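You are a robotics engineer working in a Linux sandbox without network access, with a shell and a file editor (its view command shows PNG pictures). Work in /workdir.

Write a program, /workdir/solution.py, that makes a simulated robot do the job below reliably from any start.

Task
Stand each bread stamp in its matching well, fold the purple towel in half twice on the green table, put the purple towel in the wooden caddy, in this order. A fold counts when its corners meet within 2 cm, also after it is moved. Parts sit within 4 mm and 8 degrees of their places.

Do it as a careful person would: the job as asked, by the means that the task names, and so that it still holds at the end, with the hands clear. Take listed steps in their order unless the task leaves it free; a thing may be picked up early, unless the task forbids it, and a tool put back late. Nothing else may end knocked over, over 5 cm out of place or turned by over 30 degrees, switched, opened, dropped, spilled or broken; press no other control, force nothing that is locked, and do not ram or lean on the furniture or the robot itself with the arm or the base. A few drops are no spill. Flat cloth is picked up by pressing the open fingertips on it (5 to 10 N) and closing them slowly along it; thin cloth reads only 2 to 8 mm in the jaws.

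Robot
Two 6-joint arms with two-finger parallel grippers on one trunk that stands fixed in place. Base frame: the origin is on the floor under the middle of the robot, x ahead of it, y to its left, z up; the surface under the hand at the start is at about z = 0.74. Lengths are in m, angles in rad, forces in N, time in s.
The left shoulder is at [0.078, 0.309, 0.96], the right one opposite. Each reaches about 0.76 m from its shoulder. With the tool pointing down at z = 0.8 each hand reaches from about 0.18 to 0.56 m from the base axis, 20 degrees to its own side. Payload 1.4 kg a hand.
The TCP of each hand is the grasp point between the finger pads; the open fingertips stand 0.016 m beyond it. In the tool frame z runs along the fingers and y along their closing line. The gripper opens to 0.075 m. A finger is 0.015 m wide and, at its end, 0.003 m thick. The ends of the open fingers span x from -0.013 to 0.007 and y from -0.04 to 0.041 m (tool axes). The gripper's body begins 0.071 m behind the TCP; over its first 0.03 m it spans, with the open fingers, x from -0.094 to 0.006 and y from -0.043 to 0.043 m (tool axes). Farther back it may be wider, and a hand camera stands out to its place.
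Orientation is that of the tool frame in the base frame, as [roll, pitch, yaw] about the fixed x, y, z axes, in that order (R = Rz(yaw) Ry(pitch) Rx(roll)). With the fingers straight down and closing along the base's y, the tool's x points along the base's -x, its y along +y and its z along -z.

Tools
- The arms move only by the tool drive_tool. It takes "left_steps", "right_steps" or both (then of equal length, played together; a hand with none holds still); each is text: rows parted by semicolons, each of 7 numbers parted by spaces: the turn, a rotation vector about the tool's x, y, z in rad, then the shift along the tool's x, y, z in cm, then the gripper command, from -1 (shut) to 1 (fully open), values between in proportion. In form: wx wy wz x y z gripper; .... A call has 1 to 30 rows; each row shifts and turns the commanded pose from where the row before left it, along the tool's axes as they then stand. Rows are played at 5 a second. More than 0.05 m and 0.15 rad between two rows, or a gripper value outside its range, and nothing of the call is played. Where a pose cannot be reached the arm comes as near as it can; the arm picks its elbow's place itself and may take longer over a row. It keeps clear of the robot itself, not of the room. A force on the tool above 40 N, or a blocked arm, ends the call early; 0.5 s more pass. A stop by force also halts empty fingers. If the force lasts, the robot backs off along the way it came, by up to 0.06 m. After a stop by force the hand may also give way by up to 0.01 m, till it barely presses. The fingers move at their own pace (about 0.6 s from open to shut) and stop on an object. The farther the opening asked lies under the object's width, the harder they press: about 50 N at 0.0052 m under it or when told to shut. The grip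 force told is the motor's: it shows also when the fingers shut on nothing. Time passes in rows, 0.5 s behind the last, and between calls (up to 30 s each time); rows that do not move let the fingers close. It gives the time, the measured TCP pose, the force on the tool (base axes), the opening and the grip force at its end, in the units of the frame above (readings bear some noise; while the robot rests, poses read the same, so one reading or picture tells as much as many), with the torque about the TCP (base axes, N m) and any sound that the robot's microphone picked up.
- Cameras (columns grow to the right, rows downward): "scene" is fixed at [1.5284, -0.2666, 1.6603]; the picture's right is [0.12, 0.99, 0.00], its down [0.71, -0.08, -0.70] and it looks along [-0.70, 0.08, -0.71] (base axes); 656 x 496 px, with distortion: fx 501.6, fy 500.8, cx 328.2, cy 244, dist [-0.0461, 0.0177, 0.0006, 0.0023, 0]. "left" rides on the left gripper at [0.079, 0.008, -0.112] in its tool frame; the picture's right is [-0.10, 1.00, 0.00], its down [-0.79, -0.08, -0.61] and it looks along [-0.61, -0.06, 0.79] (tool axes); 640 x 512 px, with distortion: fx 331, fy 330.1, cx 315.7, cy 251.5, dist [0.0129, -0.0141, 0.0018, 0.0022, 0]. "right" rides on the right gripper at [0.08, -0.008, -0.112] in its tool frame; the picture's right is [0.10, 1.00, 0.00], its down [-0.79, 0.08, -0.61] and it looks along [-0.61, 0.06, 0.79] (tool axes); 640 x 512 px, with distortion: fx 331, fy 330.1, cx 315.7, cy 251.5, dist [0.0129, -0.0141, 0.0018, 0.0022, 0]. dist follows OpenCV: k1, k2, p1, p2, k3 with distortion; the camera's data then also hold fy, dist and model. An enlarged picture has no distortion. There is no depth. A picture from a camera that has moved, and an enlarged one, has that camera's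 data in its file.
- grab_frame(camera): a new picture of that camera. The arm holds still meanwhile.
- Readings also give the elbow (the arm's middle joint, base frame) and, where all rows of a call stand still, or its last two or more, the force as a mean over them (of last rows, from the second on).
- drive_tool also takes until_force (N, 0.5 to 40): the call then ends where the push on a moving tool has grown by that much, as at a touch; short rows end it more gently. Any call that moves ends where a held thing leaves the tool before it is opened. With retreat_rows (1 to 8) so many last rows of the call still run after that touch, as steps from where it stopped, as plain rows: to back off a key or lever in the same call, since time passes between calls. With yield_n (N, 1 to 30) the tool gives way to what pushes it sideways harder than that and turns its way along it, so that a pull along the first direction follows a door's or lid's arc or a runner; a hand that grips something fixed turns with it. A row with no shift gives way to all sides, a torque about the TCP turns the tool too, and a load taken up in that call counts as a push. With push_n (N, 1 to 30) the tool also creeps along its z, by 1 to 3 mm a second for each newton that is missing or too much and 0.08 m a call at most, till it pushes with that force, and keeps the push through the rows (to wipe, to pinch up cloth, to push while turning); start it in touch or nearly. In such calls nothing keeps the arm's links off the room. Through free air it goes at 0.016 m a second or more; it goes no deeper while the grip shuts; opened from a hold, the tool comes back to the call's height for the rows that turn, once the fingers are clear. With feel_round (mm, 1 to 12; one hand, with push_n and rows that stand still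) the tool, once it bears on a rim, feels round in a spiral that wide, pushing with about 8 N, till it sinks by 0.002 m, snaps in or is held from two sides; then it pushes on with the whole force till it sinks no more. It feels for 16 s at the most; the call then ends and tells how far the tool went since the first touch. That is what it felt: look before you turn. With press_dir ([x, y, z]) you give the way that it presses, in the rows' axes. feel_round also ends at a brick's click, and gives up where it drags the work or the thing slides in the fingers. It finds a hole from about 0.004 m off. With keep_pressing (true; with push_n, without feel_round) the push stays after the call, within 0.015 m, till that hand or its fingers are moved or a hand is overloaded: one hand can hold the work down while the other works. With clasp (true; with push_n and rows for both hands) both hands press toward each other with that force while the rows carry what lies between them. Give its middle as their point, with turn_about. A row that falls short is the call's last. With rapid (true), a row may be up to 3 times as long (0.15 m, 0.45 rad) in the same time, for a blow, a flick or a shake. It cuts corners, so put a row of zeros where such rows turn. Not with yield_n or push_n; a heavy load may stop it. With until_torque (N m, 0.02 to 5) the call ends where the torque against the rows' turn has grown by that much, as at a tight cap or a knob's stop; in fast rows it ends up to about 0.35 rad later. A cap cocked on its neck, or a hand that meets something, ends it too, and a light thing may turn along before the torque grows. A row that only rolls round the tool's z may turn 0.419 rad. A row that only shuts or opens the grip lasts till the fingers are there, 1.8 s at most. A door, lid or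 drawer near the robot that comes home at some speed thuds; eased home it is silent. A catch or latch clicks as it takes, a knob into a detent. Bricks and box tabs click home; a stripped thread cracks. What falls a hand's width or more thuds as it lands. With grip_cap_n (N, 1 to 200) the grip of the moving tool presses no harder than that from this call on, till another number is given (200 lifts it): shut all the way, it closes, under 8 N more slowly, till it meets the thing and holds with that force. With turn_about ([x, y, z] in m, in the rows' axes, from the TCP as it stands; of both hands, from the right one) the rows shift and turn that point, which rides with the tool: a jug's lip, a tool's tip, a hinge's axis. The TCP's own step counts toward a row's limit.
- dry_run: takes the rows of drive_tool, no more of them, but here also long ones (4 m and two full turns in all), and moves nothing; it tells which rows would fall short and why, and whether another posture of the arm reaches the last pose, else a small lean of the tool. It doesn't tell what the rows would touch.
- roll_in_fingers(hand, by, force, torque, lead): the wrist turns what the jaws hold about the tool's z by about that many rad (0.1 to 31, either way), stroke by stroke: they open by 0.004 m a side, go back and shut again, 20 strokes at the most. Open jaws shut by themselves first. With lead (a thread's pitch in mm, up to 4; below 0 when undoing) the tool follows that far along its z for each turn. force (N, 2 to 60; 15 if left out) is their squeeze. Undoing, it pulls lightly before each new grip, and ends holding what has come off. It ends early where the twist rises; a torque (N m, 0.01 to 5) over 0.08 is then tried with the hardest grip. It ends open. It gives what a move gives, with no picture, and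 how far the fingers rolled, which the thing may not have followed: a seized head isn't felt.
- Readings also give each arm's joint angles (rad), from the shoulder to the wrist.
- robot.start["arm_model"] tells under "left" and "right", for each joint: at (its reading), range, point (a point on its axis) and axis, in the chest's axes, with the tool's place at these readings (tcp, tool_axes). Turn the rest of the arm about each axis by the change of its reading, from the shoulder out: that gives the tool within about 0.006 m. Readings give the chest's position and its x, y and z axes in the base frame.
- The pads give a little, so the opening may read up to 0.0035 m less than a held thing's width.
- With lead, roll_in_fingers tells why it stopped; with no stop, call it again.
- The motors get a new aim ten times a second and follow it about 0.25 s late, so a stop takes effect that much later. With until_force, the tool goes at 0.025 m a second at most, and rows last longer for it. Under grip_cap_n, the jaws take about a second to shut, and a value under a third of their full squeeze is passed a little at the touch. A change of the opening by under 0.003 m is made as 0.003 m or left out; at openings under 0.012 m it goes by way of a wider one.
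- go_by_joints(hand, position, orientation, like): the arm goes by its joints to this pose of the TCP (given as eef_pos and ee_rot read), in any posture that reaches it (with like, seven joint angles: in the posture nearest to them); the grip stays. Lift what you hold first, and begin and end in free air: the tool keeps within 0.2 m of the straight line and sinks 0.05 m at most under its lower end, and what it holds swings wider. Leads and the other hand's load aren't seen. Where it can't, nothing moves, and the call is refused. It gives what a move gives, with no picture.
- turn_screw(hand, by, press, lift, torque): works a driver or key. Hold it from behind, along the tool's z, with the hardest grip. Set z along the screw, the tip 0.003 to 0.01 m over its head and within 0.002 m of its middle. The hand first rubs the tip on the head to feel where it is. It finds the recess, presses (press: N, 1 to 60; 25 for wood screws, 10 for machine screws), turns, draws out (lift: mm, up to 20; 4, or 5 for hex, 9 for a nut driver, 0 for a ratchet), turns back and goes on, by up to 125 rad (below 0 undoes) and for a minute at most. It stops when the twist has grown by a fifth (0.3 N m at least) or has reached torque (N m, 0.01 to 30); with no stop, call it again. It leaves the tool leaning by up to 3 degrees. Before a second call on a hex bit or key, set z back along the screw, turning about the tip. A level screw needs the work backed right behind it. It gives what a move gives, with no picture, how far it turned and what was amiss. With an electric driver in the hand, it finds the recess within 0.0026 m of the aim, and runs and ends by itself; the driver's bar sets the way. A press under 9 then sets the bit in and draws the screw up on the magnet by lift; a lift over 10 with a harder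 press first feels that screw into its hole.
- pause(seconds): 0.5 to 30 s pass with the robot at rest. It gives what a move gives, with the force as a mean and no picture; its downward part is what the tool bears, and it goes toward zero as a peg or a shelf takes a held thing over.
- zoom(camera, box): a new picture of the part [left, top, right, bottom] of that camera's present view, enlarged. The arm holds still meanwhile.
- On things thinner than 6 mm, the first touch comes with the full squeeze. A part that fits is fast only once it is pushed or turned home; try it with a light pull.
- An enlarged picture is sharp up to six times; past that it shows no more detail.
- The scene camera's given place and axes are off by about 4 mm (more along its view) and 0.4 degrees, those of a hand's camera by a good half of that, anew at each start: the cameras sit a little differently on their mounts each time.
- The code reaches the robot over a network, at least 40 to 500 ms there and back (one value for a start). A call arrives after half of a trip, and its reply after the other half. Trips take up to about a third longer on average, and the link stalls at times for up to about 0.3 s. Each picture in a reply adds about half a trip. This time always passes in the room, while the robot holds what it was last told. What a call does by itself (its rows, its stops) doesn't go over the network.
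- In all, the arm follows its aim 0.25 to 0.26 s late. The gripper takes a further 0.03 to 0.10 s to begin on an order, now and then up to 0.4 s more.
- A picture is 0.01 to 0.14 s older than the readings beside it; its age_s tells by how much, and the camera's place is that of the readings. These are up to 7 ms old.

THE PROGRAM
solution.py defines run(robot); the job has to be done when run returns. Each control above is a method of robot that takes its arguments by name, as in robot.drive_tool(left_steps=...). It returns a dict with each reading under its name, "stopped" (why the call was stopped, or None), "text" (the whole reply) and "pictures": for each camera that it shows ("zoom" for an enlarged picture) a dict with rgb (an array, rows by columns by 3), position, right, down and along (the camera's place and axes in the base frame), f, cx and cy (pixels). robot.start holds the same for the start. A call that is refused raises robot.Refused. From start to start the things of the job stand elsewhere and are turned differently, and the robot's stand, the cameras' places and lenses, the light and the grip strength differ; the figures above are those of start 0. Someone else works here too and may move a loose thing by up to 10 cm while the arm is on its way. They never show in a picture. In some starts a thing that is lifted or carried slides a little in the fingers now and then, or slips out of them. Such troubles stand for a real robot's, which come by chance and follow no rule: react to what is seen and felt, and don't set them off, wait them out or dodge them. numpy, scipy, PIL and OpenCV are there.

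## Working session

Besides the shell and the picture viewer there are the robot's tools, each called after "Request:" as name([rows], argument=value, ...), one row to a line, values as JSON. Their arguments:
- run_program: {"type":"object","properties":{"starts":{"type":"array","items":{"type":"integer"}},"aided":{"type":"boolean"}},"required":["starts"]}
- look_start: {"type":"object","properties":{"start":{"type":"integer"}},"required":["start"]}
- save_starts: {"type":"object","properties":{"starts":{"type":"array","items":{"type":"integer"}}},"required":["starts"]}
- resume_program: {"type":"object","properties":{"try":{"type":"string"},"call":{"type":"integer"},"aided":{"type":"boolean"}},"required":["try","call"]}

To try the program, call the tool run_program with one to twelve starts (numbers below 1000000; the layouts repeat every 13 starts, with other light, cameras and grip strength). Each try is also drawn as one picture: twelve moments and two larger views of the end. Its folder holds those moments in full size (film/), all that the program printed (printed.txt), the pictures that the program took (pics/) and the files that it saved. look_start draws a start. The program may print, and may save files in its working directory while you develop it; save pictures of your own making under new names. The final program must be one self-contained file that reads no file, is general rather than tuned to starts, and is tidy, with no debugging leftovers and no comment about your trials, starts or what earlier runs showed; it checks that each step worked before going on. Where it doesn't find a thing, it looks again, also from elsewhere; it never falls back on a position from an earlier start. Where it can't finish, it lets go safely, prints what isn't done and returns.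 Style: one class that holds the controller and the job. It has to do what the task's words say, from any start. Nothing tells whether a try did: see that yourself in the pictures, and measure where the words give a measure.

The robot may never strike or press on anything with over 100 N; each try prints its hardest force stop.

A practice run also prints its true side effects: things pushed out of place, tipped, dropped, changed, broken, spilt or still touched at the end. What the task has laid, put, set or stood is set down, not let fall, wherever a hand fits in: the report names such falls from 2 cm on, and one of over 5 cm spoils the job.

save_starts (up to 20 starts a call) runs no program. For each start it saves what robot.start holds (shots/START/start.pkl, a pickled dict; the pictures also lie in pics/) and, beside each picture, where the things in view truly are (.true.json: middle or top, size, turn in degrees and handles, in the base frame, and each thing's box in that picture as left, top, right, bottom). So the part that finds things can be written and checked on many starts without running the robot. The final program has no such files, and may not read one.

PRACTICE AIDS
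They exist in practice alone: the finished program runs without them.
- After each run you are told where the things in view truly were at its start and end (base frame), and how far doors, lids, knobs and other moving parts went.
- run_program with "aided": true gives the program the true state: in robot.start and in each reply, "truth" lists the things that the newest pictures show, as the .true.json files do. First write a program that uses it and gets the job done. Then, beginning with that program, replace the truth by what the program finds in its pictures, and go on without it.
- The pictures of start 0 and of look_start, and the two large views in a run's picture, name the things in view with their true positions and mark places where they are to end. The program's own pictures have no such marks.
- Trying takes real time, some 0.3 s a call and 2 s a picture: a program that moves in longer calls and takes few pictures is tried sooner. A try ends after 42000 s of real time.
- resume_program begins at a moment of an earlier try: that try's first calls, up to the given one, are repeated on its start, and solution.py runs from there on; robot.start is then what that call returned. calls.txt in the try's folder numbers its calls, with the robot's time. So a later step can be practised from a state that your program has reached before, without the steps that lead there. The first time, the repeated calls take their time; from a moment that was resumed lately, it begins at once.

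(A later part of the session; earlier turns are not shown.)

```bash
cd /workdir; cat src/a_head.py src/b_job.py
```

```text
"""Stands five bread stamps in their wells, folds a towel twice and lays it in the caddy.

Things are found by fitting their known shapes to the pictures. The caddy also serves as the
target against which the scene camera and the joints of both arms are calibrated.
Lengths are in m and angles in rad, in the base frame unless a comment says otherwise.
"""
from collections import namedtuple
from contextlib import suppress
from itertools import product
from types import SimpleNamespace as Record

import cv2
import numpy as np
from scipy.optimize import least_squares
from scipy.spatial.transform import Rotation

X, Y, Z = np.eye(3)
TABLE_Z, TABLE_LENGTH = 0.74, 1.2

LEFT, RIGHT = "left", "right"
SIDE = {LEFT: 1, RIGHT: -1}
JOINT_RANGE = np.array([[-2.58, 3.01], [-1.53, 2.05], [0.04, 3.05], [-1.53, 1.53], [0.04, 3.1], [-2.05, 2.05]])
JOINT_STIFFNESS = np.array([80, 80, 80, 10, 10, 10])  # N m per rad
UPPER_ARM, FOREARM = 0.264, np.array([0.245, 0, 0.06])
WRIST_TO_TCP = np.array([0.044, 0, 0.1663])
FINGERTIP = np.array([-0.003, 0, 0.016])
FULL_OPENING = 0.075
HAND = np.zeros(3), np.eye(3)  # the tool's pose in its own frame
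FINGER_SECTIONS = ((0.016, -0.007, 0.003), (0.008, -0.012, 0.005), (0, -0.018, 0.007), (-0.01, -0.027, 0.01), (-0.02, -0.036, 0.013),
                   (-0.03, -0.047, 0.017), (-0.04, -0.06, 0.022), (-0.052, -0.094, 0.026), (-0.068, -0.094, 0.027))  # z, least x, thickness
FINGER_ENDS = np.array([[0.003, 0.04, 0.016], [0.003, -0.04, 0.016]])  # as a hand's camera sees them, in tool axes

# The five stamps and their wells go by their colours, from the largest to the smallest.
RED, YELLOW, WHITE, GREEN, BLUE, WOOD, TABLE, BOARD, GREY, PURPLE, SHADED_WOOD = range(11)
STAMP_NAMES = ("largest", "large", "medium", "small", "smallest")
HEAD_RADIUS = np.array([0.027, 0.0235, 0.02, 0.017, 0.014])
WELLS = np.array([[x, 0.101, 0.008] for x in (-0.1034, -0.0388, 0.0188, 0.0704, 0.1165)])
TOWEL_WIDTH, TOWEL_LENGTH = 0.317, 0.46
HOVER = 0.06  # how far from a stamp the open hand stops to look at it
HALF_SPAN = 0.175  # from the open towel's middle to where a hand takes it

# Each colour as a chain of regressions on g = log(green), r = log(red) - g and b = log(blue) - g:
# mean and spread of g; mean, slope on g and spread of r; mean, slopes on g and r, spread of b.
COLOURS = np.float32([
    [3.48, 0.45, 1.30, -0.25, 0.15, -0.37, 0.08, -0.09, 0.12],
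    [4.52, 0.45, 0.42, -0.28, 0.07, -1.43, -0.38, -1.64, 0.19],
    [4.89, 0.33, 0.11, -0.16, 0.05, -0.18, 0.00, -1.04, 0.05],
    [4.24, 0.45, -0.67, -0.19, 0.19, -0.85, 0.05, 0.16, 0.12],
    [3.81, 0.45, -0.37, -0.12, 0.17, 0.34, -0.07, -0.52, 0.08],
    [4.71, 0.40, 0.38, -0.33, 0.07, -0.67, -0.10, -1.12, 0.17],
    [5.05, 0.35, -0.25, 0.20, 0.08, -0.21, 0.15, 0.00, 0.07],
    [5.12, 0.22, 0.15, -0.22, 0.04, -0.37, 0.10, -1.57, 0.05],
    [3.65, 0.42, 0.06, 0.01, 0.07, -0.13, 0.05, -0.06, 0.09],
    [4.55, 0.45, 0.44, -0.35, 0.11, 0.40, -0.10, 0.59, 0.08]])


# A stage of a move: the TCP's pose, the jaws' opening, a downward push in N and the least number of
# rows to take for it. What is None stays as it was.
Step = namedtuple("Step", "position axes opening push rows", defaults=[None] * 5)


# What an arm's readings miss: offsets of its joints, a shift of its base, and a turn and a shift of its camera.
JOINTS, BASE, CAMERA_TURN, CAMERA_SHIFT = slice(0, 6), slice(6, 9), slice(9, 12), slice(12, 15)
ERROR_SPREAD = np.r_[0.004, 0.004, 0.004, 0.06, 0.04, 0.05, np.repeat([0.05, 0.003], 3), 0.002, 0.002, 0.003]


class Trouble(Exception):
    """A step did not go as planned."""


# ---------------------------------------------------------------- geometry and kinematics

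def turn(vector):
    return cv2.Rodrigues(np.asarray(vector, float))[0]


def turn_between(start, end):
    """The rotation vector, in the axes of start, that leads to end."""
    return Rotation.from_matrix(start.T @ end).as_rotvec()


def unit(vector):
    return vector / np.linalg.norm(vector, axis=-1, keepdims=True)


def heading(vector):
    return np.arctan2(vector[1], vector[0])


def level(angle):
    return np.array([np.cos(angle), np.sin(angle), 0])


def angle_between(start, end):
    """The turn about z that leads from one direction to another."""
    return heading(turn(-heading(start) * Z) @ end)


def flat(point):
    return np.array([point[0], point[1], TABLE_Z])


def tool_axes(azimuth, tilt, roll=0.0):
    """Fingers down, then tilted to point toward the azimuth, then rolled about themselves."""
    return turn(azimuth * Z) @ turn(-tilt * Y) @ np.diag([-1.0, 1, -1]) @ turn(roll * Z)


def fingertips(position, axes):
    return position + axes @ FINGERTIP


def tips_at(point, axes, *rest, **named):
    """The step that brings the middle of the fingertips to a point."""
    return Step(point - axes @ FINGERTIP, axes, *rest, **named)


def between(start, end, part):
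    position, opening, push = (old + part * (new - old) for old, new in
                               ((start.position, end.position), (start.opening, end.opening), (start.push, end.push)))
    return Step(position, start.axes @ turn(part * turn_between(start.axes, end.axes)), opening, push)


def shoulder(hand):
    return np.array([0.06, 0.3 * SIDE[hand], 0.96])


def pose_of(hand, q):
    """The position and axes of the TCP at these joint angles."""
    side = SIDE[hand]
    axes = turn(-side * q[0] * Z)
    position = shoulder(hand) + axes @ (0.02 * X)
    for angle, link in ((q[1], UPPER_ARM * Z), (q[2] - np.pi / 2, FOREARM), (q[3], 0.074 * X)):
        axes = axes @ turn(angle * Y)
        position = position + axes @ link
    axes = axes @ turn(side * (q[4] - np.pi / 2) * Z) @ turn(-side * q[5] * X) @ turn(np.pi / 2 * Y)
    return position + axes @ WRIST_TO_TCP, axes


def joints_of(hand, position, axes, offsets=0):
    """The joint angles for one pose or many, and the room they leave to their limits (below 0: out of reach)."""
    x, y, z = np.moveaxis(position - axes @ WRIST_TO_TCP - shoulder(hand), -1, 0)
    (_, jaw_x, tool_x), (_, jaw_y, tool_y), (_, jaw_z, tool_z) = np.moveaxis(axes, (-2, -1), (0, 1))
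    azimuth = np.arctan2(y, x)
    tool, jaw = (tool_x + 1j * tool_y) / np.exp(1j * azimuth), (jaw_x + 1j * jaw_y) / np.exp(1j * azimuth)
    lean = np.arcsin(np.clip(tool.imag, -1, 1))
    pitch = (np.arctan2(-tool_z, tool.real) + np.pi / 2) % (2 * np.pi) - np.pi / 2
    pitched = (jaw.real + 1j * jaw_z) * np.exp(1j * pitch)
    roll = np.arctan2(pitched.imag, jaw.imag * np.cos(lean) - pitched.real * np.sin(lean))
    out, up = np.hypot(x, y) - 0.02 - 0.074 * np.cos(pitch), z + 0.074 * np.sin(pitch)
    span, fore = np.hypot(out, up), np.linalg.norm(FOREARM)
    bend = np.arccos(np.clip((span ** 2 - UPPER_ARM ** 2 - fore ** 2) / (2 * UPPER_ARM * fore), -1, 1))
    lift = np.arctan2(out, up) - np.arctan2(fore * np.sin(bend), UPPER_ARM + fore * np.cos(bend))
    elbow, side = bend + np.arctan2(FOREARM[2], FOREARM[0]), SIDE[hand]
    q = np.stack([-side * azimuth, lift, elbow, pitch - lift - elbow + np.pi / 2, np.pi / 2 + side * lean, -side * roll], -1) - offsets
    return q, np.minimum(10 * (UPPER_ARM + fore - span), np.minimum(q - JOINT_RANGE[:, 0], JOINT_RANGE[:, 1] - q).min(-1))


# ---------------------------------------------------------------- shapes
# A body has axes R and an origin t. It consists of cones (x, y, r0, z0, r1, z1, colour) around
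# its z and of boxes (two corners, colour). Colour -1 marks a surface of no definite colour.

def lathe(x, y, profile, colours):
    return [(x, y, *profile[i], *profile[i + 1], colour) for i, colour in enumerate(colours)]


def caddy_body(axes, origin):
    cones = []
    for kind, ((x, y, floor), r) in enumerate(zip(WELLS, HEAD_RADIUS)):
        ring = [(r + 0.0043, floor), (r + 0.0043, 0.0246), (r + 0.003, 0.0247), (r + 0.0005, floor)]
        cones += lathe(x, y, ring, [kind] * 3)
    x, y, wall, floor, top = 0.1448, 0.14, 0.0065, 0.008, 0.0288
    walls = [(-x, at, x, at + wall) for at in (-y, 0.062, y - wall)] + [(at, -y, at + wall, y) for at in (-x, x - wall)]
    boxes = [(-x, -y, 0, x, y, floor, SHADED_WOOD)]
    boxes += [(x0, y0, top - 1e-5, x1, y1, top, WOOD) for x0, y0, x1, y1 in walls]
    boxes += [(x0, y0, floor, x1, y1, top - 1e-5, SHADED_WOOD) for x0, y0, x1, y1 in walls]
    return Record(R=axes, t=origin, cones=np.array(cones), boxes=np.array(boxes))


def board_body(axes, origin):
    return Record(R=axes, t=origin, cones=np.zeros((0, 7)), boxes=np.array([[-0.16, -0.04, 0, 0.16, 0.04, 0.01, BOARD]]))


def stamp_profile(kind):
    """Radius and height along a stamp, from the ends of its pins to the end of its handle."""
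    r = HEAD_RADIUS[kind]
    return np.array([(0, 0), (r - 0.002, 0.0001), (r - 0.002, 0.0099), (r, 0.01), (r, 0.0183), (r, 0.0256), (r, 0.0262),
                     (0.0086, 0.036), (0.0132, 0.0697), (0.0124, 0.0864), (0.0067, 0.092), (0, 0.0921)])


def stamp_body(kind, axes, origin):
    cones = lathe(0, 0, stamp_profile(kind), [-1, -1, -1, WOOD, kind] + [WOOD] * 6)
    return Record(R=axes, t=origin, cones=np.array(cones), boxes=np.zeros((0, 7)), kind=kind)


def placed(body, points):
    return points @ body.R.T + body.t


def covers(body, points):
    """Whether these points lie over the base of the caddy or over the board."""
    return (abs((points - body.t) @ body.R[:, :2]) < body.boxes[0, 3:5]).all(-1)


def carried(body, start, end):
    """A body as it lies after its holder has moved from one pose to another."""
    spin = end[1] @ start[1].T
    return Record(**{**vars(body), "R": spin @ body.R, "t": end[0] + spin @ (body.t - start[0])})


# ---------------------------------------------------------------- pictures

def make_view(picture):
    """An undistorted picture with its camera (K, R, t) and each pixel's chance of each colour."""
    matrix = np.array([[picture["f"], 0, picture["cx"]], [0, picture.get("fy", picture["f"]), picture["cy"]], [0, 0, 1]])
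    rgb = picture["rgb"]
    if picture.get("dist") is not None:
        rgb = cv2.undistort(rgb, matrix, np.array(picture["dist"], float))
    image = cv2.GaussianBlur(rgb.astype(np.float32), (0, 0), 0.7)
    axes = Rotation.from_matrix(np.stack([picture[name] for name in ("right", "down", "along")], 1)).as_matrix()
    return Record(image=image, chance=colour_chances(image), K=matrix, R=axes, t=np.array(picture["position"], float))


def colour_chances(image):
    """How well each pixel suits each colour, from 0 to 1, after balancing the picture on the table's green."""
    red, green, blue = cv2.split(np.log(image + 6))
    tones = np.array([green, red - green, blue - green])
    table = (tones[0] > 4.3) & (tones[1] < -0.1) & (abs(tones[2] + 0.2) < 0.25)
    if table.mean() > 0.03:
        tones -= 0.7 * (np.median(tones[:, table], axis=1) - COLOURS[TABLE, [0, 2, 5]])[:, None, None]
    chance = []
    for g0, g_spread, r0, r_on_g, r_spread, b0, b_on_g, b_on_r, b_spread in COLOURS:
        g, r, b = tones[0] - g0, tones[1] - r0, tones[2] - b0
        miss = (g / g_spread) ** 2 + ((r - r_on_g * g) / r_spread) ** 2 + ((b - b_on_g * g - b_on_r * r) / b_spread) ** 2
        chance.append((1 + miss / 8) ** -4.5 / (g_spread * r_spread * b_spread) ** 0.7)
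    chance = np.array(chance) / sum(chance) * np.clip((image.max(2) - 8) / 20, 0, 1)
    chance[WOOD] += 0.3 * (chance[WHITE] + chance[BOARD] + chance[YELLOW])
    return np.concatenate([chance, [np.maximum(chance[WOOD], 0.6 * np.clip((70 - image.max(2)) / 30, 0, 1) * (tones[1] > 0.1))]])


def project(view, points):
    seen = (points - view.t) @ view.R @ view.K.T
    return seen[..., :2] / np.maximum(seen[..., 2:], 1e-3)


def rays(view, pixels):
    return np.concatenate([pixels, np.ones_like(pixels[..., :1])], -1) @ np.linalg.inv(view.K).T @ view.R.T


def on_level(view, pixels, height):
    ray = rays(view, pixels)
    return view.t + ray * (height - view.t[2]) / np.minimum(ray[..., 2:], -1e-6)


def chance_at(view, colour, pixels):
    """The chance of a colour at these pixels; 0 outside the picture."""
    height, width = view.image.shape[:2]
    x, y = np.moveaxis(np.rint(pixels).astype(int), -1, 0)
    return view.chance[colour, y.clip(0, height - 1), x.clip(0, width - 1)] * ((x >= 0) & (x < width) & (y >= 0) & (y < height))


def cast(view, pixels, bodies):
    """Depth, colour and body index (-1: the table) of what these pixels should show."""
    ray = rays(view, pixels)
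    depth = (TABLE_Z - view.t[2]) / np.minimum(ray[:, 2], -1e-6)
    colour, owner = np.full(len(ray), TABLE), np.full(len(ray), -1)
    for index, body in enumerate(bodies):
        eye, way = (view.t - body.t) @ body.R, ray @ body.R + 1e-12
        wx, wy, wz = way.T[:, :, None]
        x, y, r0, z0, r1, z1, colours = body.cones.T
        slope = (r1 - r0) / (z1 - z0)
        dx, dy, radius = eye[0] - x, eye[1] - y, r0 + slope * (eye[2] - z0)
        a, b = wx ** 2 + wy ** 2 - (slope * wz) ** 2, dx * wx + dy * wy - radius * slope * wz
        root = b * b - a * (dx ** 2 + dy ** 2 - radius ** 2)
        hits = (np.array([-1, 1])[:, None, None] * np.sqrt(abs(root)) - b) / a
        part = (eye[2] + hits * wz - z0) / (z1 - z0)
        hits = np.where((root > 0) & (part >= 0) & (part <= 1) & (hits > 0), hits, np.inf).min(0)
        low, high = (body.boxes[:, :3] - eye) / way[:, None], (body.boxes[:, 3:6] - eye) / way[:, None]
        enter, leave = np.minimum(low, high).max(2), np.maximum(low, high).min(2)
        hits = np.hstack([hits, np.where((enter < leave) & (enter > 0), enter, np.inf)])
        nearer = hits.min(1) < depth
        depth[nearer], owner[nearer] = hits.min(1)[nearer], index
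        colour[nearer] = np.r_[colours, body.boxes[:, 6]][hits.argmin(1)[nearer]]
    return depth, colour, owner


def outline(view, body):
    """Points on a body's rims, level edges and silhouette, and their tangents, in its own frame."""
    eye = (view.t - body.t) @ body.R
    gap = 4 * max(np.linalg.norm(eye), 0.15) / view.K[0, 0]
    points, tangents, lines = [], [], []
    for x, y, r0, z0, r1, z1, _ in body.cones:
        middle = np.array([x, y, 0])
        for radius, z in [(r0, z0), (r1, z1)] if z1 < z0 else [(r0, z0)]:
            angles = np.linspace(0, 2 * np.pi, int(2 * np.pi * radius / gap), endpoint=False)
            around = np.c_[np.cos(angles), np.sin(angles), 0 * angles]
            points.append(middle + radius * around + z * Z)
            tangents.append(np.cross(Z, around))
        grazing = (r0 + (r1 - r0) * (eye[2] - z0) / (z1 - z0)) / np.hypot(eye[0] - x, eye[1] - y)
        if abs(grazing) < 1 and abs(z1 - z0) > 0.002:
            for angle in heading(eye - middle) + np.array([1, -1]) * np.arccos(grazing):
                lines.append((middle + r0 * level(angle) + z0 * Z, middle + r1 * level(angle) + z1 * Z))
    for x0, y0, z0, x1, y1, z1, _ in body.boxes:
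        for z in (z0, z1) if z1 - z0 > 0.001 else ():
            corners = np.array([[x0, y0, z], [x1, y0, z], [x1, y1, z], [x0, y1, z]])
            lines += zip(corners, np.roll(corners, 1, 0))
< truncated lines 306-469 >
...2):
    """The points of a 1 mm grid around a place at which the view shows the towel."""
    grid = table_grid(middle, (0.35, 0.4), 0.001, height)
    seen = from_above(view, grid)
    purple = cv2.morphologyEx(np.uint8(seen[..., 0] > 0.5), cv2.MORPH_OPEN, np.ones((3, 3))) * (grid[..., 0] > 0.2)
    near = cv2.dilate(purple, cv2.getStructuringElement(cv2.MORPH_ELLIPSE, (29, 29)))
    cloth = near * (seen[..., 0] + seen[..., 1] > 0.5)
    cloth = cv2.morphologyEx(cv2.morphologyEx(cloth, cv2.MORPH_CLOSE, np.ones((5, 5))), cv2.MORPH_OPEN, np.ones((3, 3)))
    return grid[largest_patch(cloth > 0)]


def corner_of(points, way):
    """The corner of a patch of points that lies farthest along a diagonal way."""
    if not len(points):
        raise Trouble("a corner is not seen where it should be")
    reach = points @ unit(way)
    return flat(points[reach > reach.max() - 0.003].mean(0) + 0.003 * unit(way))


def border_of(points, through, way, half=0.015):
    """Where a patch of points ends along a way, going by a band around the line through a point."""
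    along, beside = (points - through) @ way, (points - through) @ np.cross(Z, way)
    lanes = [along[abs(beside - at) < 0.001] for at in np.arange(-half, half, 0.002)]
    ends = [lane.max() for lane in lanes if len(lane)]
    if len(ends) < len(lanes) / 2:
        raise Trouble("an edge is not seen where it should be")
    return flat(through + np.median(ends) * way)


def rectangle_of(points, way):
    """The least rectangle around a patch of points; its length is taken along the side that is nearest to a way."""
    middle, size, angle = cv2.minAreaRect(np.float32(points[:, :2]))
    side = max(range(4), key=lambda side: level(np.radians(angle + 90 * side)) @ way)
    along = level(np.radians(angle + 90 * side))
    return Record(points=points, middle=flat(middle), along=along, across=np.cross(along, Z), length=size[side % 2], breadth=size[1 - side % 2])


def cloth_shift(close_view, view, point):
    """How far the cloth around a point lies, in a close view, from where another view has it."""
    close, wide = from_above(close_view, table_grid(point, (0.08, 0.08), 0.001)), from_above(view, table_grid(point, (0.1, 0.1), 0.001))
    close, wide = (cv2.GaussianBlur(seen, (0, 0), 1.5) for seen in (close, wide))
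    both = cv2.matchTemplate(wide.sum(2), close.sum(2), cv2.TM_CCORR)
    score = cv2.matchTemplate(wide, close, cv2.TM_CCORR) / np.maximum(both, 500)
    shifts = table_grid(np.zeros(2), (0.02, 0.02), 0.001)[..., :2]
    best = np.unravel_index((score - 15 * (shifts ** 2).sum(2)).argmax(), score.shape)
    return np.append(-shifts[best], 0), score[best]

# ---------------------------------------------------------------- the controller and the job

class Job:
    def __init__(self, robot):
        self.robot, self.reading = robot, robot.start
        self.error = {hand: np.zeros(15) for hand in SIDE}
        self.aim = {hand: self.read_pose(hand) for hand in SIDE}
        self.goal = {hand: Step(*self.aim[hand], FULL_OPENING, 0.0) for hand in SIDE}
        self.trim = {hand: np.zeros(6) for hand in SIDE}
        self.scene_fix = np.eye(3), np.zeros(3)
        self.overview = self.caddy = self.board = self.table_corner = self.held = self.loop = None
        self.stamps = {}

    # ---- moving

    def read_pose(self, hand):
        return np.array(self.reading[hand + "_eef_pos"]), Rotation.from_euler("xyz", self.reading[hand + "_ee_rot"]).as_matrix()

    def width(self, hand):
        return self.reading[hand + "_width"]

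    def true_pose(self, hand, q):
        """Where the tool truly is when the joints read these angles."""
        position, axes = pose_of(hand, q + self.error[hand][JOINTS])
        return position + self.error[hand][BASE], axes

    def joints(self, hand, position, axes):
        """What the joints read when the tool truly is at this pose."""
        return joints_of(hand, position - self.error[hand][BASE], axes, self.error[hand][JOINTS])[0]

    def pose(self, hand):
        """Where the tool truly is."""
        return self.true_pose(hand, joints_of(hand, *self.read_pose(hand))[0])

    def room(self, hand, position, axes):
        """The room to the limits of reach at a true pose; below 0 the pose can't be reached."""
        return joints_of(hand, position - self.error[hand][BASE], axes, self.error[hand][JOINTS])[1]

    def drive(self, plans, pace=0.045, **options):
        """Leads one hand or both through lists of steps; returns why the robot stopped, or None."""
        rows = {hand: [self.goal[hand]] for hand in plans}
        for stage in zip(*plans.values()):
            count = 1
            for hand, wish in zip(plans, stage):
                start = rows[hand][-1]
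                end = start._replace(**{name: value for name, value in wish._asdict().items() if value is not None})
                rows[hand].append(end)
                count = max(count, wish.rows or 1, np.linalg.norm(end.position - start.position) / pace + abs(end.push - start.push) / 4,
                            np.linalg.norm(turn_between(start.axes, end.axes)) / 0.135 + abs(end.push - start.push) / 7)
            for row in rows.values():
                row[-1:] = [between(*row[-2:], part) for part in np.linspace(0, 1, int(np.ceil(count)) + 1)[1:]]
        for hand, row in rows.items():
            if min(self.room(hand, step.position, step.axes) for step in row[1:]) < -0.02:
                raise Trouble(f"the {hand} hand can't reach that far")
        for first in range(1, len(row), 30):
            steps = {hand + "_steps": ";".join(self.row_to(hand, step) for step in row[first:first + 30]) for hand, row in rows.items()}
            self.reading = self.robot.drive_tool(**steps, **options)
            stop = self.reading["stopped"] or ("out of reach" if "out of reach" in self.reading["text"] else None)
            if stop:
                for hand in plans:
                    self.take_over(hand)
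                return stop
        return None

    def lead(self, plans, pace=0.045):
        """Drives through steps that nothing should stop."""
        stop = self.drive(plans, pace)
        if stop:
            raise Trouble(f"a hand was stopped: {stop}")

    def row_to(self, hand, step):
        """The row that leads on to a step. To push down, the soft joints are aimed as far past it as they will yield."""
        q = self.joints(hand, step.position, step.axes) + self.trim[hand]
        if step.push:
            heights = np.array([fingertips(*self.true_pose(hand, q + 1e-4 * one))[2] for one in np.eye(7, 6)])
            q = q - step.push * (heights[:6] - heights[6]) / 1e-4 / JOINT_STIFFNESS
        (position, axes), (old_position, old_axes) = pose_of(hand, q), self.aim[hand]
        self.aim[hand], self.goal[hand] = (position, axes), step
        row = *turn_between(old_axes, axes), *(100 * (position - old_position) @ old_axes), 2 * step.opening / FULL_OPENING - 1
        return " ".join(f"{value:.5f}" for value in row)

    def take_over(self, hand):
        """Goes on from where the tool is, as the robot does after a stop."""
        self.aim[hand], self.trim[hand] = self.read_pose(hand), np.zeros(6)
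        self.goal[hand] = Step(*self.pose(hand), self.goal[hand].opening, 0.0)

    def sweep(self, hand, start, end, count=None):
        """Steps that lead from one step to another by even turns of the joints."""
        first, last = self.joints(hand, *start[:2]), self.joints(hand, *end[:2])
        count = count or int(abs(last - first).max() / 0.25) + 1
        return [Step(*self.true_pose(hand, q), end.opening, end.push) for q in np.linspace(first, last, count + 1)[1:]]

    def swing(self, targets):
        """Sweeps of equal length that lead each hand to its target."""
        count = max(len(self.sweep(hand, self.goal[hand], target)) for hand, target in targets.items())
        return {hand: self.sweep(hand, self.goal[hand], target, count) for hand, target in targets.items()}

    def rest_pose(self, hand):
        position = np.array([0.24, 0.42 * SIDE[hand], 1.06])
        return position, tool_axes(heading(position - shoulder(hand)), 0.3)

    def park(self, *hands):
        self.drive(self.swing({hand: Step(*self.rest_pose(hand), FULL_OPENING) for hand in hands}))

    # ---- looking

    def scene_view(self, point=None, width=None):
        """A picture from the scene camera: all of it, or enlarged to this width around a point."""
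        if point is None:
            picture = self.robot.grab_frame(camera="scene")["pictures"]["scene"]
        else:
            size = np.array(self.overview.image.shape[1::-1])
            half = np.minimum(width * self.overview.K[0, 0] / np.linalg.norm(point - self.overview.t) / 2, size[0] / 2) * size / size[0]
            middle = np.clip(project(self.overview, point), half, size - half)
            picture = self.robot.zoom(camera="scene", box=[int(value) for value in (*(middle - half), *(middle + half))])["pictures"]["zoom"]
        view = make_view(picture)
        view.R, view.t = self.scene_fix[0] @ view.R, view.t + self.scene_fix[1]
        if point is None:
            self.overview = view
        return view

    def hand_view(self, hand):
        view = make_view(self.robot.grab_frame(camera=hand)["pictures"][hand])
        position, axes = self.read_pose(hand)
        view.hand, view.joints = hand, joints_of(hand, position, axes)[0]
        view.mount = axes.T @ view.R, (view.t - position) @ axes
        view.R, view.t = self.hand_camera(view)
        return view

    def mounted(self, view):
        """The true axes and place, in the tool's frame, of the camera that took a hand's picture."""
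        (axes, origin), error = view.mount, self.error[view.hand]
        return axes @ turn(error[CAMERA_TURN]), origin + axes @ error[CAMERA_SHIFT]

    def hand_camera(self, view):
        (position, axes), (mount_axes, mount_origin) = self.true_pose(view.hand, view.joints), self.mounted(view)
        return axes @ mount_axes, position + axes @ mount_origin

    def look_at(self, hand, point, distance, tilt=0.0, roll=0.0, swerve=0.0):
        """A hand's picture that has the point in the part that the fingers leave free."""
        for swerve, tilt, distance in product(swerve * np.linspace(1, 0, 6), np.arange(tilt, 1.2, 0.1), distance + np.arange(3) * 0.05):
            axes = tool_axes(heading(point - shoulder(hand)) + swerve, tilt, roll)
            position = point - axes @ (distance * np.array([-0.34, 0, 0.94]) + [0.079, 0, -0.112])
            if position[2] > TABLE_Z + 0.15 and self.room(hand, position, axes) > 0.08:
                self.drive({hand: self.swing({hand: Step(position, axes, FULL_OPENING)})[hand] + [Step(rows=1)]})
                return self.hand_view(hand)
        raise Trouble(f"the {hand} hand has no view of {point.round(2)}")

    # ---- calibration

    def find_caddy(self):
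        """Finds the caddy with the scene camera; returns the enlarged view of it."""
        axes, origin = find_rectangle(self.scene_view(), (WOOD, WHITE), (0.145, 0.14), TABLE_Z + 0.015)
        view, fits = self.scene_view(origin, 0.62), []
        for quarter in range(4):
            caddy = caddy_body(axes @ turn(quarter * np.pi / 2 * Z), origin)
            caddy.t = on_level(view, project(view, origin) + best_shift(view, caddy, 24)[0], TABLE_Z)
            align_flat([view], caddy, (14, 8, 4))
            fits.append((best_shift(view, caddy, 0)[1], caddy))
        score, self.caddy = max(fits, key=lambda fit: fit[0])
        if score < 0.45:
            raise Trouble("the caddy was not found")
        align_flat([view], self.caddy, (3, 2))
        return view

    def calibrate(self):
        """Finds the errors of both arms and of the scene camera, and the caddy's place, from views of the caddy."""
        self.park(*SIDE)
        scene, sightings, finger_ends = self.find_caddy(), [], []
        for hand in (RIGHT, LEFT):
            views = [self.hand_view(hand)]
            for distance, tilt, roll in ((0.36, 0.0, 0.0), (0.3, 0.5, 0.8), (0.32, 0.4, -0.8)):
                views.append(self.look_at(hand, placed(self.caddy, 0.03 * Y), distance, tilt, roll))
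                fit = align_camera(views[-1], self.caddy, 50)
                if fit.share > 0.5 and fit.count > 250:
                    spread = np.linalg.inv(fit.certainty) + np.diag(np.repeat([0.002, 0.0006], 3) ** 2)
                    sightings.append((views[-1], np.linalg.cholesky(np.linalg.inv(spread)).T))
                    self.fit_errors(sightings, finger_ends)
            pixels = fingertip_pixels(views)
            finger_ends += [(views[0], pixels)] * (pixels is not None)
            self.park(hand)
        if min(sum(view.hand == hand for view, _ in sightings) for hand in SIDE) < 2:
            raise Trouble("the hands' cameras don't see the caddy well")
        axes, origin = scene.R, scene.t
        shift, spin = self.fit_errors(sightings, finger_ends)
        self.caddy.R, self.caddy.t = spin @ self.caddy.R, self.caddy.t + shift
        align_camera(scene, self.caddy, 50, (0.01, 0.012))
        self.scene_fix = scene.R @ axes.T @ self.scene_fix[0], scene.t - origin + self.scene_fix[1]
        self.table_corner = near_right_corner(self.scene_view(), self.caddy.t)

    def fit_errors(self, sightings, finger_ends):
        """Fits the arms' errors to where the hands' cameras saw the caddy and their own fingers.

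        Returns the shift and the turn of the caddy that go with them.
        """
        def residuals(values):
            self.error = {LEFT: values[:15], RIGHT: values[15:30]}
            shift, spin = np.array([*values[30:32], 0]), turn(values[32] * Z)
            misses = [values / np.r_[ERROR_SPREAD, ERROR_SPREAD, 0.015, 0.015, 0.006]]
            for hand in SIDE:  # pointing down ahead of its shoulder, a hand is within millimetres of where it reads
                ahead = shoulder(hand) + [0.34, 0, -0.11]
                misses.append((self.true_pose(hand, joints_of(hand, ahead, tool_axes(0, 0))[0])[0] - ahead) / 0.004)
            for view, weight in sightings:
                axes, origin = self.hand_camera(view)
                misses.append(weight @ np.r_[turn_between(spin @ view.R, axes), origin - spin @ (view.t - self.caddy.t) - self.caddy.t - shift])
            for view, pixels in finger_ends:
                axes, origin = self.mounted(view)
                misses.append((project(Record(K=view.K, R=axes, t=origin), FINGER_ENDS) - pixels).ravel() / 0.5)
            return np.concatenate(misses)

        solution = least_squares(residuals, np.zeros(33), x_scale=0.01, loss="soft_l1", f_scale=2)
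        self.fit_log = solution
        residuals(solution.x)
        for hand in SIDE:
            self.goal[hand] = Step(*self.true_pose(hand, joints_of(hand, *self.aim[hand])[0]), *self.goal[hand][2:])
        return np.array([*solution.x[30:32], 0]), turn(solution.x[32] * Z)
```

```bash
cd /workdir; sed -n 305,470p src/a_head.py; cat src/a_stamps.py src/a_clear.py
```

```text
            lines += zip(corners, np.roll(corners, 1, 0))
    for start, end in lines:
        count = max(1, int(np.linalg.norm(end - start) / gap))
        points.append(start + (np.arange(count)[:, None] + 0.5) / count * (end - start))
        tangents.append(np.tile(unit(end - start), (count, 1)))
    return np.vstack(points), np.vstack(tangents)


def expected_edges(view, body, others, shading=False):
    """The outline points that should show as a change of colour, or also those with a change of shade only."""
    points, tangents = outline(view, body)
    pixels = project(view, placed(body, points))
    normals = unit((project(view, placed(body, points + 1e-4 * tangents)) - pixels) @ [[0, 1], [-1, 0]] + 1e-12)
    distance = (placed(body, points) - view.t) @ view.R[:, 2]
    keep = (pixels > 4).all(1) & (pixels < np.array(view.image.shape[1::-1]) - 5).all(1) & (distance > 0.02)
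    points, pixels, normals, distance = points[keep], pixels[keep], normals[keep], distance[keep]
    probes = np.vstack([pixels + step * normals for step in (-2, -0.15, 0.15, 2)])
    depth, colour, owner = (found.reshape(4, -1) for found in cast(view, probes, [body, *others]))
    unhidden = depth[1:3].min(0) > distance - 0.002 - 0.004 * (depth[1:3].max(0) > distance + 0.004)
    keep = (colour[1] != colour[2]) & (colour[0] == colour[1]) & (colour[2] == colour[3]) & (colour.min(0) >= 0)
    keep &= unhidden & (owner[1:3] == 0).any(0) & (shading | ~np.isin(colour, (WOOD, SHADED_WOOD)).all(0))
    return Record(view=view, points=points[keep], pixels=pixels[keep], normals=normals[keep],
                  before=colour[1][keep], after=colour[2][keep])


def match_edges(edges, reach):
    """Where, within reach pixels along its normal, each expected edge is seen, and how surely."""
    view, steps = edges.view, np.arange(-reach - 3, reach + 3.01, 0.5)
    line = (edges.pixels[:, None] + steps[:, None] * edges.normals[:, None]).astype(np.float32)
    before, after = chance_at(view, edges.before[:, None], line), chance_at(view, edges.after[:, None], line)
    fit = np.sqrt(np.maximum(before[:, :-12], before[:, 2:-10]) * np.maximum(after[:, 12:], after[:, 10:-2]))
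    shade = np.sqrt(cv2.remap(view.image, line, None, cv2.INTER_LINEAR, borderMode=cv2.BORDER_REPLICATE) + 4)
    change = shade[:, 7:-5] - shade[:, 5:-7]
    change = np.linalg.norm(change - 0.6 * change.mean(2, keepdims=True), axis=2)
    steps, rows, around = steps[6:-6], np.arange(len(line)), np.array([[-1], [0], [1]])
    best = (fit * np.sqrt(change) * (1 - 0.3 * (steps / reach) ** 2)).argmax(1).clip(1, len(steps) - 2)
    for _ in range(2):
        best = (best + change[rows, best + around].argmax(0) - 1).clip(1, len(steps) - 2)
    low, peak, high = change[rows, best + around]
    offset = steps[best] + 0.5 * np.clip(0.5 * (low - high) / np.minimum(low - 2 * peak + high, -1e-6), -0.5, 0.5)
    edges.found = edges.pixels + offset[:, None] * edges.normals
    edges.weight = np.clip((fit[rows, best] - 0.15) / 0.4, 0, 1)
    return edges


def best_shift(view, body, reach, others=()):
    """The shift of the whole outline that suits the colours best, and its score from 0 to 1."""
    edges = expected_edges(view, body, others)
    if not len(edges.points):
        return np.zeros(2), 0.0
    some = slice(None, None, len(edges.points) // 200 + 1)
    steps = np.arange(-reach, reach + 1, 2)
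    shifts = np.array(list(product(steps, steps)))[:, None]
    pixels, across = edges.pixels[some] + shifts, 3 * edges.normals[some]
    score = np.sqrt(chance_at(view, edges.before[some], pixels - across) * chance_at(view, edges.after[some], pixels + across)).mean(1)
    return shifts[score.argmax(), 0], score.max()


def align(views, body, put, start, spread, reaches, others=()):
    """Fits the values with which put() places a body or a camera so that the body's edges lie as seen."""
    values = start = np.array(start, float)
    for reach in reaches:
        put(values)
        edges = [expected_edges(view, body, others, reach < 4) for view in views]
        edges = [match_edges(one, reach) for one in edges if len(one.points) > 3]
        if not edges:
            return Record(values=values, count=0, share=0.0, certainty=np.zeros((len(start), len(start))))
        weight, scale = np.concatenate([one.weight for one in edges]), max(0.5, reach / 4)

        def misses(trial):
            put(trial)
            return np.concatenate([((project(e.view, placed(body, e.points)) - e.found) * e.normals).sum(1) for e in edges])

        def residuals(trial):
            miss = misses(trial)
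            return np.r_[weight * np.sign(miss) * scale * np.sqrt(np.log1p((miss / scale) ** 2)), (trial - start) / spread]

        solution = least_squares(residuals, values, x_scale=0.01, max_nfev=15)
        values = solution.x
    good = (weight > 0.5) & (abs(misses(values)) < 1.2)
    return Record(values=values, count=good.sum(), share=good.mean(), certainty=solution.jac.T @ solution.jac)


def align_camera(view, body, reach, spread=(0.1, 0.02), others=()):
    """Moves a view's camera to where it sees the body as the picture does."""
    axes, origin = view.R, view.t

    def put(values):
        view.R, view.t = axes @ turn(values[:3]), origin + values[3:]

    shift = best_shift(view, body, reach, others)[0] / view.K[0, 0]
    return align([view], body, put, [shift[1], -shift[0], 0, 0, 0, 0], np.repeat(spread, 3), (14, 8, 4, 3, 2), others)


def align_flat(views, body, reaches=(14, 8, 4, 3, 2), others=()):
    """Slides and turns a body on the table to where the views show it."""
    axes, origin = body.R, body.t

    def put(values):
        body.R, body.t = turn(values[2] * Z) @ axes, origin + [values[0], values[1], 0]

    return align(views, body, put, np.zeros(3), np.array([0.05, 0.05, 0.3]), reaches, others)


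def find_rectangle(view, colours, half, height, others=()):
    """Turn and place of the rectangle of these colours and half size that is best ringed by the table."""
    grid = np.stack(np.meshgrid(np.arange(0.1, 1.1, 0.01), np.arange(-0.8, 0.9, 0.01), [height], indexing="ij"), -1)[:, :, 0]
    pixels = project(view, grid)
    hidden = cast(view, pixels.reshape(-1, 2), others)[2].reshape(grid.shape[:2]) >= 0
    inside = sum(chance_at(view, one, pixels) for one in colours).clip(0, 1) * ~hidden
    outside = np.maximum(chance_at(view, TABLE, pixels), hidden)
    cells = np.stack(np.meshgrid(*[np.arange(-26, 27) * 0.01] * 2, indexing="ij"), -1)
    best = []
    for angle in np.radians(np.arange(-90, 90, 4)):
        beyond = (abs(cells @ turn(angle * Z)[:2, :2]) - half).max(-1)
        masks = np.float32([beyond < 0, (beyond > 0.01) & (beyond < 0.03)])
        score = sum(cv2.filter2D(seen, -1, mask / mask.sum(), borderType=cv2.BORDER_CONSTANT) for seen, mask in zip((inside, outside), masks))
        best.append((score.max(), angle, score.argmax()))
    _, angle, index = max(best)
    return turn(angle * Z), np.append(grid.reshape(-1, 3)[index, :2], TABLE_Z)


def fingertip_pixels(views):
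    """Where a hand's pictures show the ends of its dark open fingers, or None."""
    light, seen = np.sqrt(np.max([view.image.max(2) for view in views], 0)), []
    for column, row in project(Record(K=views[0].K, R=views[0].mount[0], t=views[0].mount[1]), FINGER_ENDS).astype(int) - 20:
        patch = light[row:row + 40, column:column + 40]
        dark, bright = np.percentile(patch, [10, 55])
        finger = np.clip(2 * (bright - patch) / (bright - dark + 1e-6) - 0.5, 0, 1)
        finger *= cv2.dilate(np.uint8(largest_patch(finger > 0.5)), np.ones((3, 3)))
        area = finger.sum(1).cumsum()
        if area[0] > 0 or area[-1] < 100 or bright - dark < 2:
            return None
        seen.append([column + np.interp(40, area, (finger @ np.arange(40)).cumsum()) / 40, row + np.interp(40, area, np.arange(40))])
    return np.array(seen)


def largest_patch(mask):
    count, labels, stats, _ = cv2.connectedComponentsWithStats(mask.astype(np.uint8))
    return labels == 1 + stats[1:, cv2.CC_STAT_AREA].argmax() if count > 1 else mask


def table_grid(middle, half, cell, height=0.002):
    """Points in rows along y and columns along x around a point of the table."""
    xs, ys = (at + cell * np.arange(-round(reach / cell), round(reach / cell) + 1) for at, reach in zip(middle, half))
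    return np.stack(np.meshgrid(xs, ys, [TABLE_Z + height], indexing="ij"), -1)[:, :, 0]


def from_above(view, grid):
    """The chances of the towel's ground, of its stripes and of the table at the points of a grid."""
    pixels = project(view, grid).astype(np.float32)
    layers = view.chance[PURPLE], view.chance[WHITE] + view.chance[BOARD], view.chance[TABLE]
    return np.stack([cv2.remap(layer.astype(np.float32), pixels, None, cv2.INTER_LINEAR) for layer in layers], -1)


def near_right_corner(view, point):
    """The corner of the table that is nearest to the robot and on its right."""
    grid = table_grid(point, (0.4, 0.9), 0.002, 0)
    seen = from_above(view, grid)
    top = largest_patch(cv2.morphologyEx(np.uint8(seen[..., 0] + seen[..., 2] > 0.5), cv2.MORPH_CLOSE, np.ones((9, 1))))
    near, right = grid[top.argmax(0)[top.any(0)], 0, 0], grid[0, top.argmax(1)[top.any(1)], 1]
    return flat([np.percentile(near, 30), np.median(right)])


def towel_points(view, middle, height=0.002):
    """The points of a 1 mm grid around a place at which the view shows the towel."""


# ---------------------------------------------------------------- finding the stamps

def axes_along(way):
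    """The least turn that takes z to this direction."""
    normal = np.cross(Z, way)
    return turn(normal / (np.linalg.norm(normal) + 1e-12) * np.arccos(np.clip(way[2], -1, 1)))


def lowest_point(kind, ways):
    """How far above its origin a stamp ends downward, for these directions from its head to its handle."""
    radius, along = stamp_profile(kind).T
    return (along * ways[..., 2:] - radius * np.hypot(ways[..., :1], ways[..., 1:2])).min(-1)


def resting_way(kind, angle):
    """The direction from head to handle of a stamp that lies flat."""
    return unit(level(angle) - (HEAD_RADIUS[kind] - 0.0124) / 0.06 * Z)


def stamp_likeness(views, kind, origins, ways):
    """How well the views' colours suit a stamp at each of these origins and directions."""
    r, total = HEAD_RADIUS[kind], 0
    band = np.array([[0.022, r * np.sin(angle), r * np.cos(angle)] for angle in np.linspace(-1, 1, 5)])
    wood = np.array([[0.031, 0, 0.6 * r], [0.045, 0, 0], [0.06, 0, 0], [0.075, 0.008, 0], [0.075, -0.008, 0], [0.087, 0, 0]])
    beside = np.array([[0.055, 0.017, 0], [0.055, -0.017, 0], [0.08, 0.018, 0], [0.08, -0.018, 0], [0.102, 0, 0],
                       [0.02, r + 0.005, 0], [0.02, -r - 0.005, 0]])
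    for view in views:
        side = unit(np.cross(ways, view.t - origins))
        frames = np.stack([ways, side, np.cross(side, ways)], 1)
        banded, wooden, clear = (project(view, origins[:, None] + points @ frames) for points in (band, wood, beside))
        banded = (chance_at(view, kind, banded).mean(1) - 0.5 * chance_at(view, kind, np.hstack([wooden[:, 1:], clear])).mean(1)).clip(0)
        wooden = (chance_at(view, WOOD, wooden) + 0.5 * chance_at(view, YELLOW, wooden) - 0.3 * chance_at(view, BOARD, wooden)).clip(0, 1)
        total += (0.1 + banded) * wooden.mean(1) ** 2 * (1.3 - chance_at(view, WOOD, clear).mean(1))
    return total


def stamp_guesses(views, kind, others, allowed):
    """Likely poses of a stamp: its band is put on streaks of its colour, and its handle every way that it can rest."""
    ways = [Z] + [resting_way(kind, angle) for angle in np.arange(0, 6.2, 0.2)]
    ways = np.array(ways + [turn(tilt * level(angle)) @ Z for tilt in (0.35, 1.3, 1.9) for angle in np.arange(0, 6.2, 0.4 / np.sin(tilt))])
    origins, guesses = [], []
    for view in views:
        streak = (cv2.blur(view.chance[kind], (3, 3)) - cv2.blur(view.chance[kind], (17, 17)))[::2, ::2]
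        pixels = 2.0 * np.argwhere(streak > 0.12)[np.argsort(-streak[streak > 0.12]), ::-1]
        pixels = pixels[allowed(on_level(view, pixels, TABLE_Z + 0.025))]
        _, colour, owner = cast(view, pixels, others)
        pixels = pixels[(colour != kind) & ~np.isin(owner, [i for i, body in enumerate(others) if not len(body.boxes)])][:300]
        sight = unit(rays(view, pixels))[:, None]
        front = 0.022 * ways + HEAD_RADIUS[kind] * unit(np.cross(ways, np.cross(ways, sight)))
        for floor in TABLE_Z + np.array([0, 0.01]):
            depth = (floor - lowest_point(kind, ways) + front[..., 2] - view.t[2]) / sight[..., 2]
            origins.append((view.t + depth[..., None] * sight - front).reshape(-1, 3))
    origins = np.vstack(origins)
    ways = np.tile(ways, (len(origins) // len(ways), 1))
    scores = stamp_likeness(views, kind, origins, ways) * allowed(origins + 0.06 * ways) * np.where(ways[:, 2] == 1, 1.2, 1)
    while len(guesses) < 6 and scores.max(initial=0) > 0.3 * max([score for score, _ in guesses], default=0.05):
        origin, way = origins[scores.argmax()], ways[scores.argmax()]
        guesses.append((scores.max(), stamp_body(kind, axes_along(way), origin)))
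        scores *= (np.linalg.norm(origins - origin, axis=1) > 0.012) | (ways @ way < 0.95)
    return [stamp for _, stamp in guesses]


def align_stamp(views, stamp, others, reaches, shift=0.004, spin=0.1):
    """Moves a stamp to where the views show it, as far as is likely for these spreads of its shift and its turn."""
    axes, middle = stamp.R, placed(stamp, 0.05 * Z)

    def put(values):
        stamp.R = turn(values[3:]) @ axes
        stamp.t = middle + values[:3] - 0.05 * stamp.R[:, 2]

    return align(views, stamp, put, np.zeros(6), np.r_[shift * np.ones(3), spin * np.ones(3)], reaches, others)


def let_rest(views, stamp, others):
    """Makes a stamp that nearly stands or lies flat do so exactly, on what is under it."""
    middle, way = placed(stamp, 0.05 * Z), stamp.R[:, 2]
    floor = TABLE_Z + max([body.boxes[0, 5] for body in others if len(body.boxes) and covers(body, stamp.t + 0.02 * way)], default=0)
    for wanted in (Z, resting_way(stamp.kind, heading(way))):
        if wanted @ way > 0.993 and abs(stamp.t[2] + lowest_point(stamp.kind, way) - floor) < 0.007:
            stamp.R, stamp.t = axes_along(wanted), flat(middle - 0.05 * wanted) + (floor - TABLE_Z - lowest_point(stamp.kind, wanted)) * Z
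            align_stamp(views, stamp, others, (5, 2), [0.005, 0.005, 1e-6], [1e-5, 1e-5, 0.1])


def score_stamp(views, stamp, others, reaches):
    """Fits a stamp to the views; returns how well its outline and its colours then suit them."""
    share = align_stamp(views, stamp, others, reaches).share
    return share * stamp_likeness(views, stamp.kind, stamp.t[None], stamp.R[None, :, 2])[0]


def find_stamp(views, kind, others, allowed):
    """The stamp of this kind that suits the views best, with its score."""
    guesses = stamp_guesses(views, kind, others, allowed)
    for stamp in guesses:
        stamp.score = score_stamp(views, stamp, others, (6, 4, 2))
    return max(guesses, key=lambda stamp: stamp.score, default=Record(score=0))


# ---------------------------------------------------------------- keeping clear

def hand_points(opening):
    """Points on the fingers, the gripper's body and the camera, in the tool's frame."""
    points = []
    for z, back, thickness in FINGER_SECTIONS:
        for x, y in product(np.linspace(back, 0.008, int((0.008 - back) / 0.013) + 2), opening / 2 + np.array([0, thickness])):
            points += [(x, y, z), (x, -y, z)]
    points += product(np.linspace(-0.094, 0.006, 8), np.linspace(-0.043, 0.043, 6), [-0.071])
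    points += product((-0.094, 0.006), np.linspace(-0.043, 0.043, 6), [-0.087])
    points += product(np.linspace(-0.015, 0.07, 8), (-0.008, 0.008), [-0.117])
    points += [(x, y, z) for x, z in ((0.073, -0.12), (0.092, -0.107), (0.103, -0.124)) for y in (-0.02, -0.007, 0.007, 0.02)]
    return np.array(points)


def stamp_points(stamp):
    """Points on a stamp's surface."""
    rings = [[radius * level(angle) + along * Z for angle in np.arange(12) * np.pi / 6] for radius, along in stamp_profile(stamp.kind)]
    return placed(stamp, np.vstack([rings[i] for i in (1, 3, 6, 8, 10)]))


def gaps(points, bodies):
    """Roughly how far points stay from the table and from these bodies, up to 2 cm."""
    gap = np.minimum(points[..., 2] - TABLE_Z, 0.02)
    for body in bodies:
        near = points[..., 2] < body.t[2] + (0.05 if len(body.boxes) else 0.115)
        local = (points[near] - body.t) @ body.R
        if len(body.boxes):
            found = np.maximum(body.boxes[:, :3] - local[:, None], local[:, None] - body.boxes[:, 3:6]).max(2).min(1)
        else:
            radius, along = stamp_profile(body.kind)[1:-1].T
            found = np.maximum(np.hypot(*local.T[:2]) - np.interp(local[:, 2], along, radius), abs(local[:, 2] - 0.046) - 0.046)
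        gap[near] = np.minimum(gap[near], found)
    return gap


def hand_gaps(positions, axes, opening, bodies):
    """How far the hand stays from everything at each pose; its fingertips may come down to what a thing lies on."""
    points = hand_points(opening)
    return gaps(positions[:, None] + points @ axes.transpose(0, 2, 1) + 0.01 * (points[:, 2:] > -0.015) * Z, bodies).min(1)


def backing(axes):
    """The way along which the open fingers leave a stamp, and come to it."""
    return unit(Z - axes[..., 2])
```

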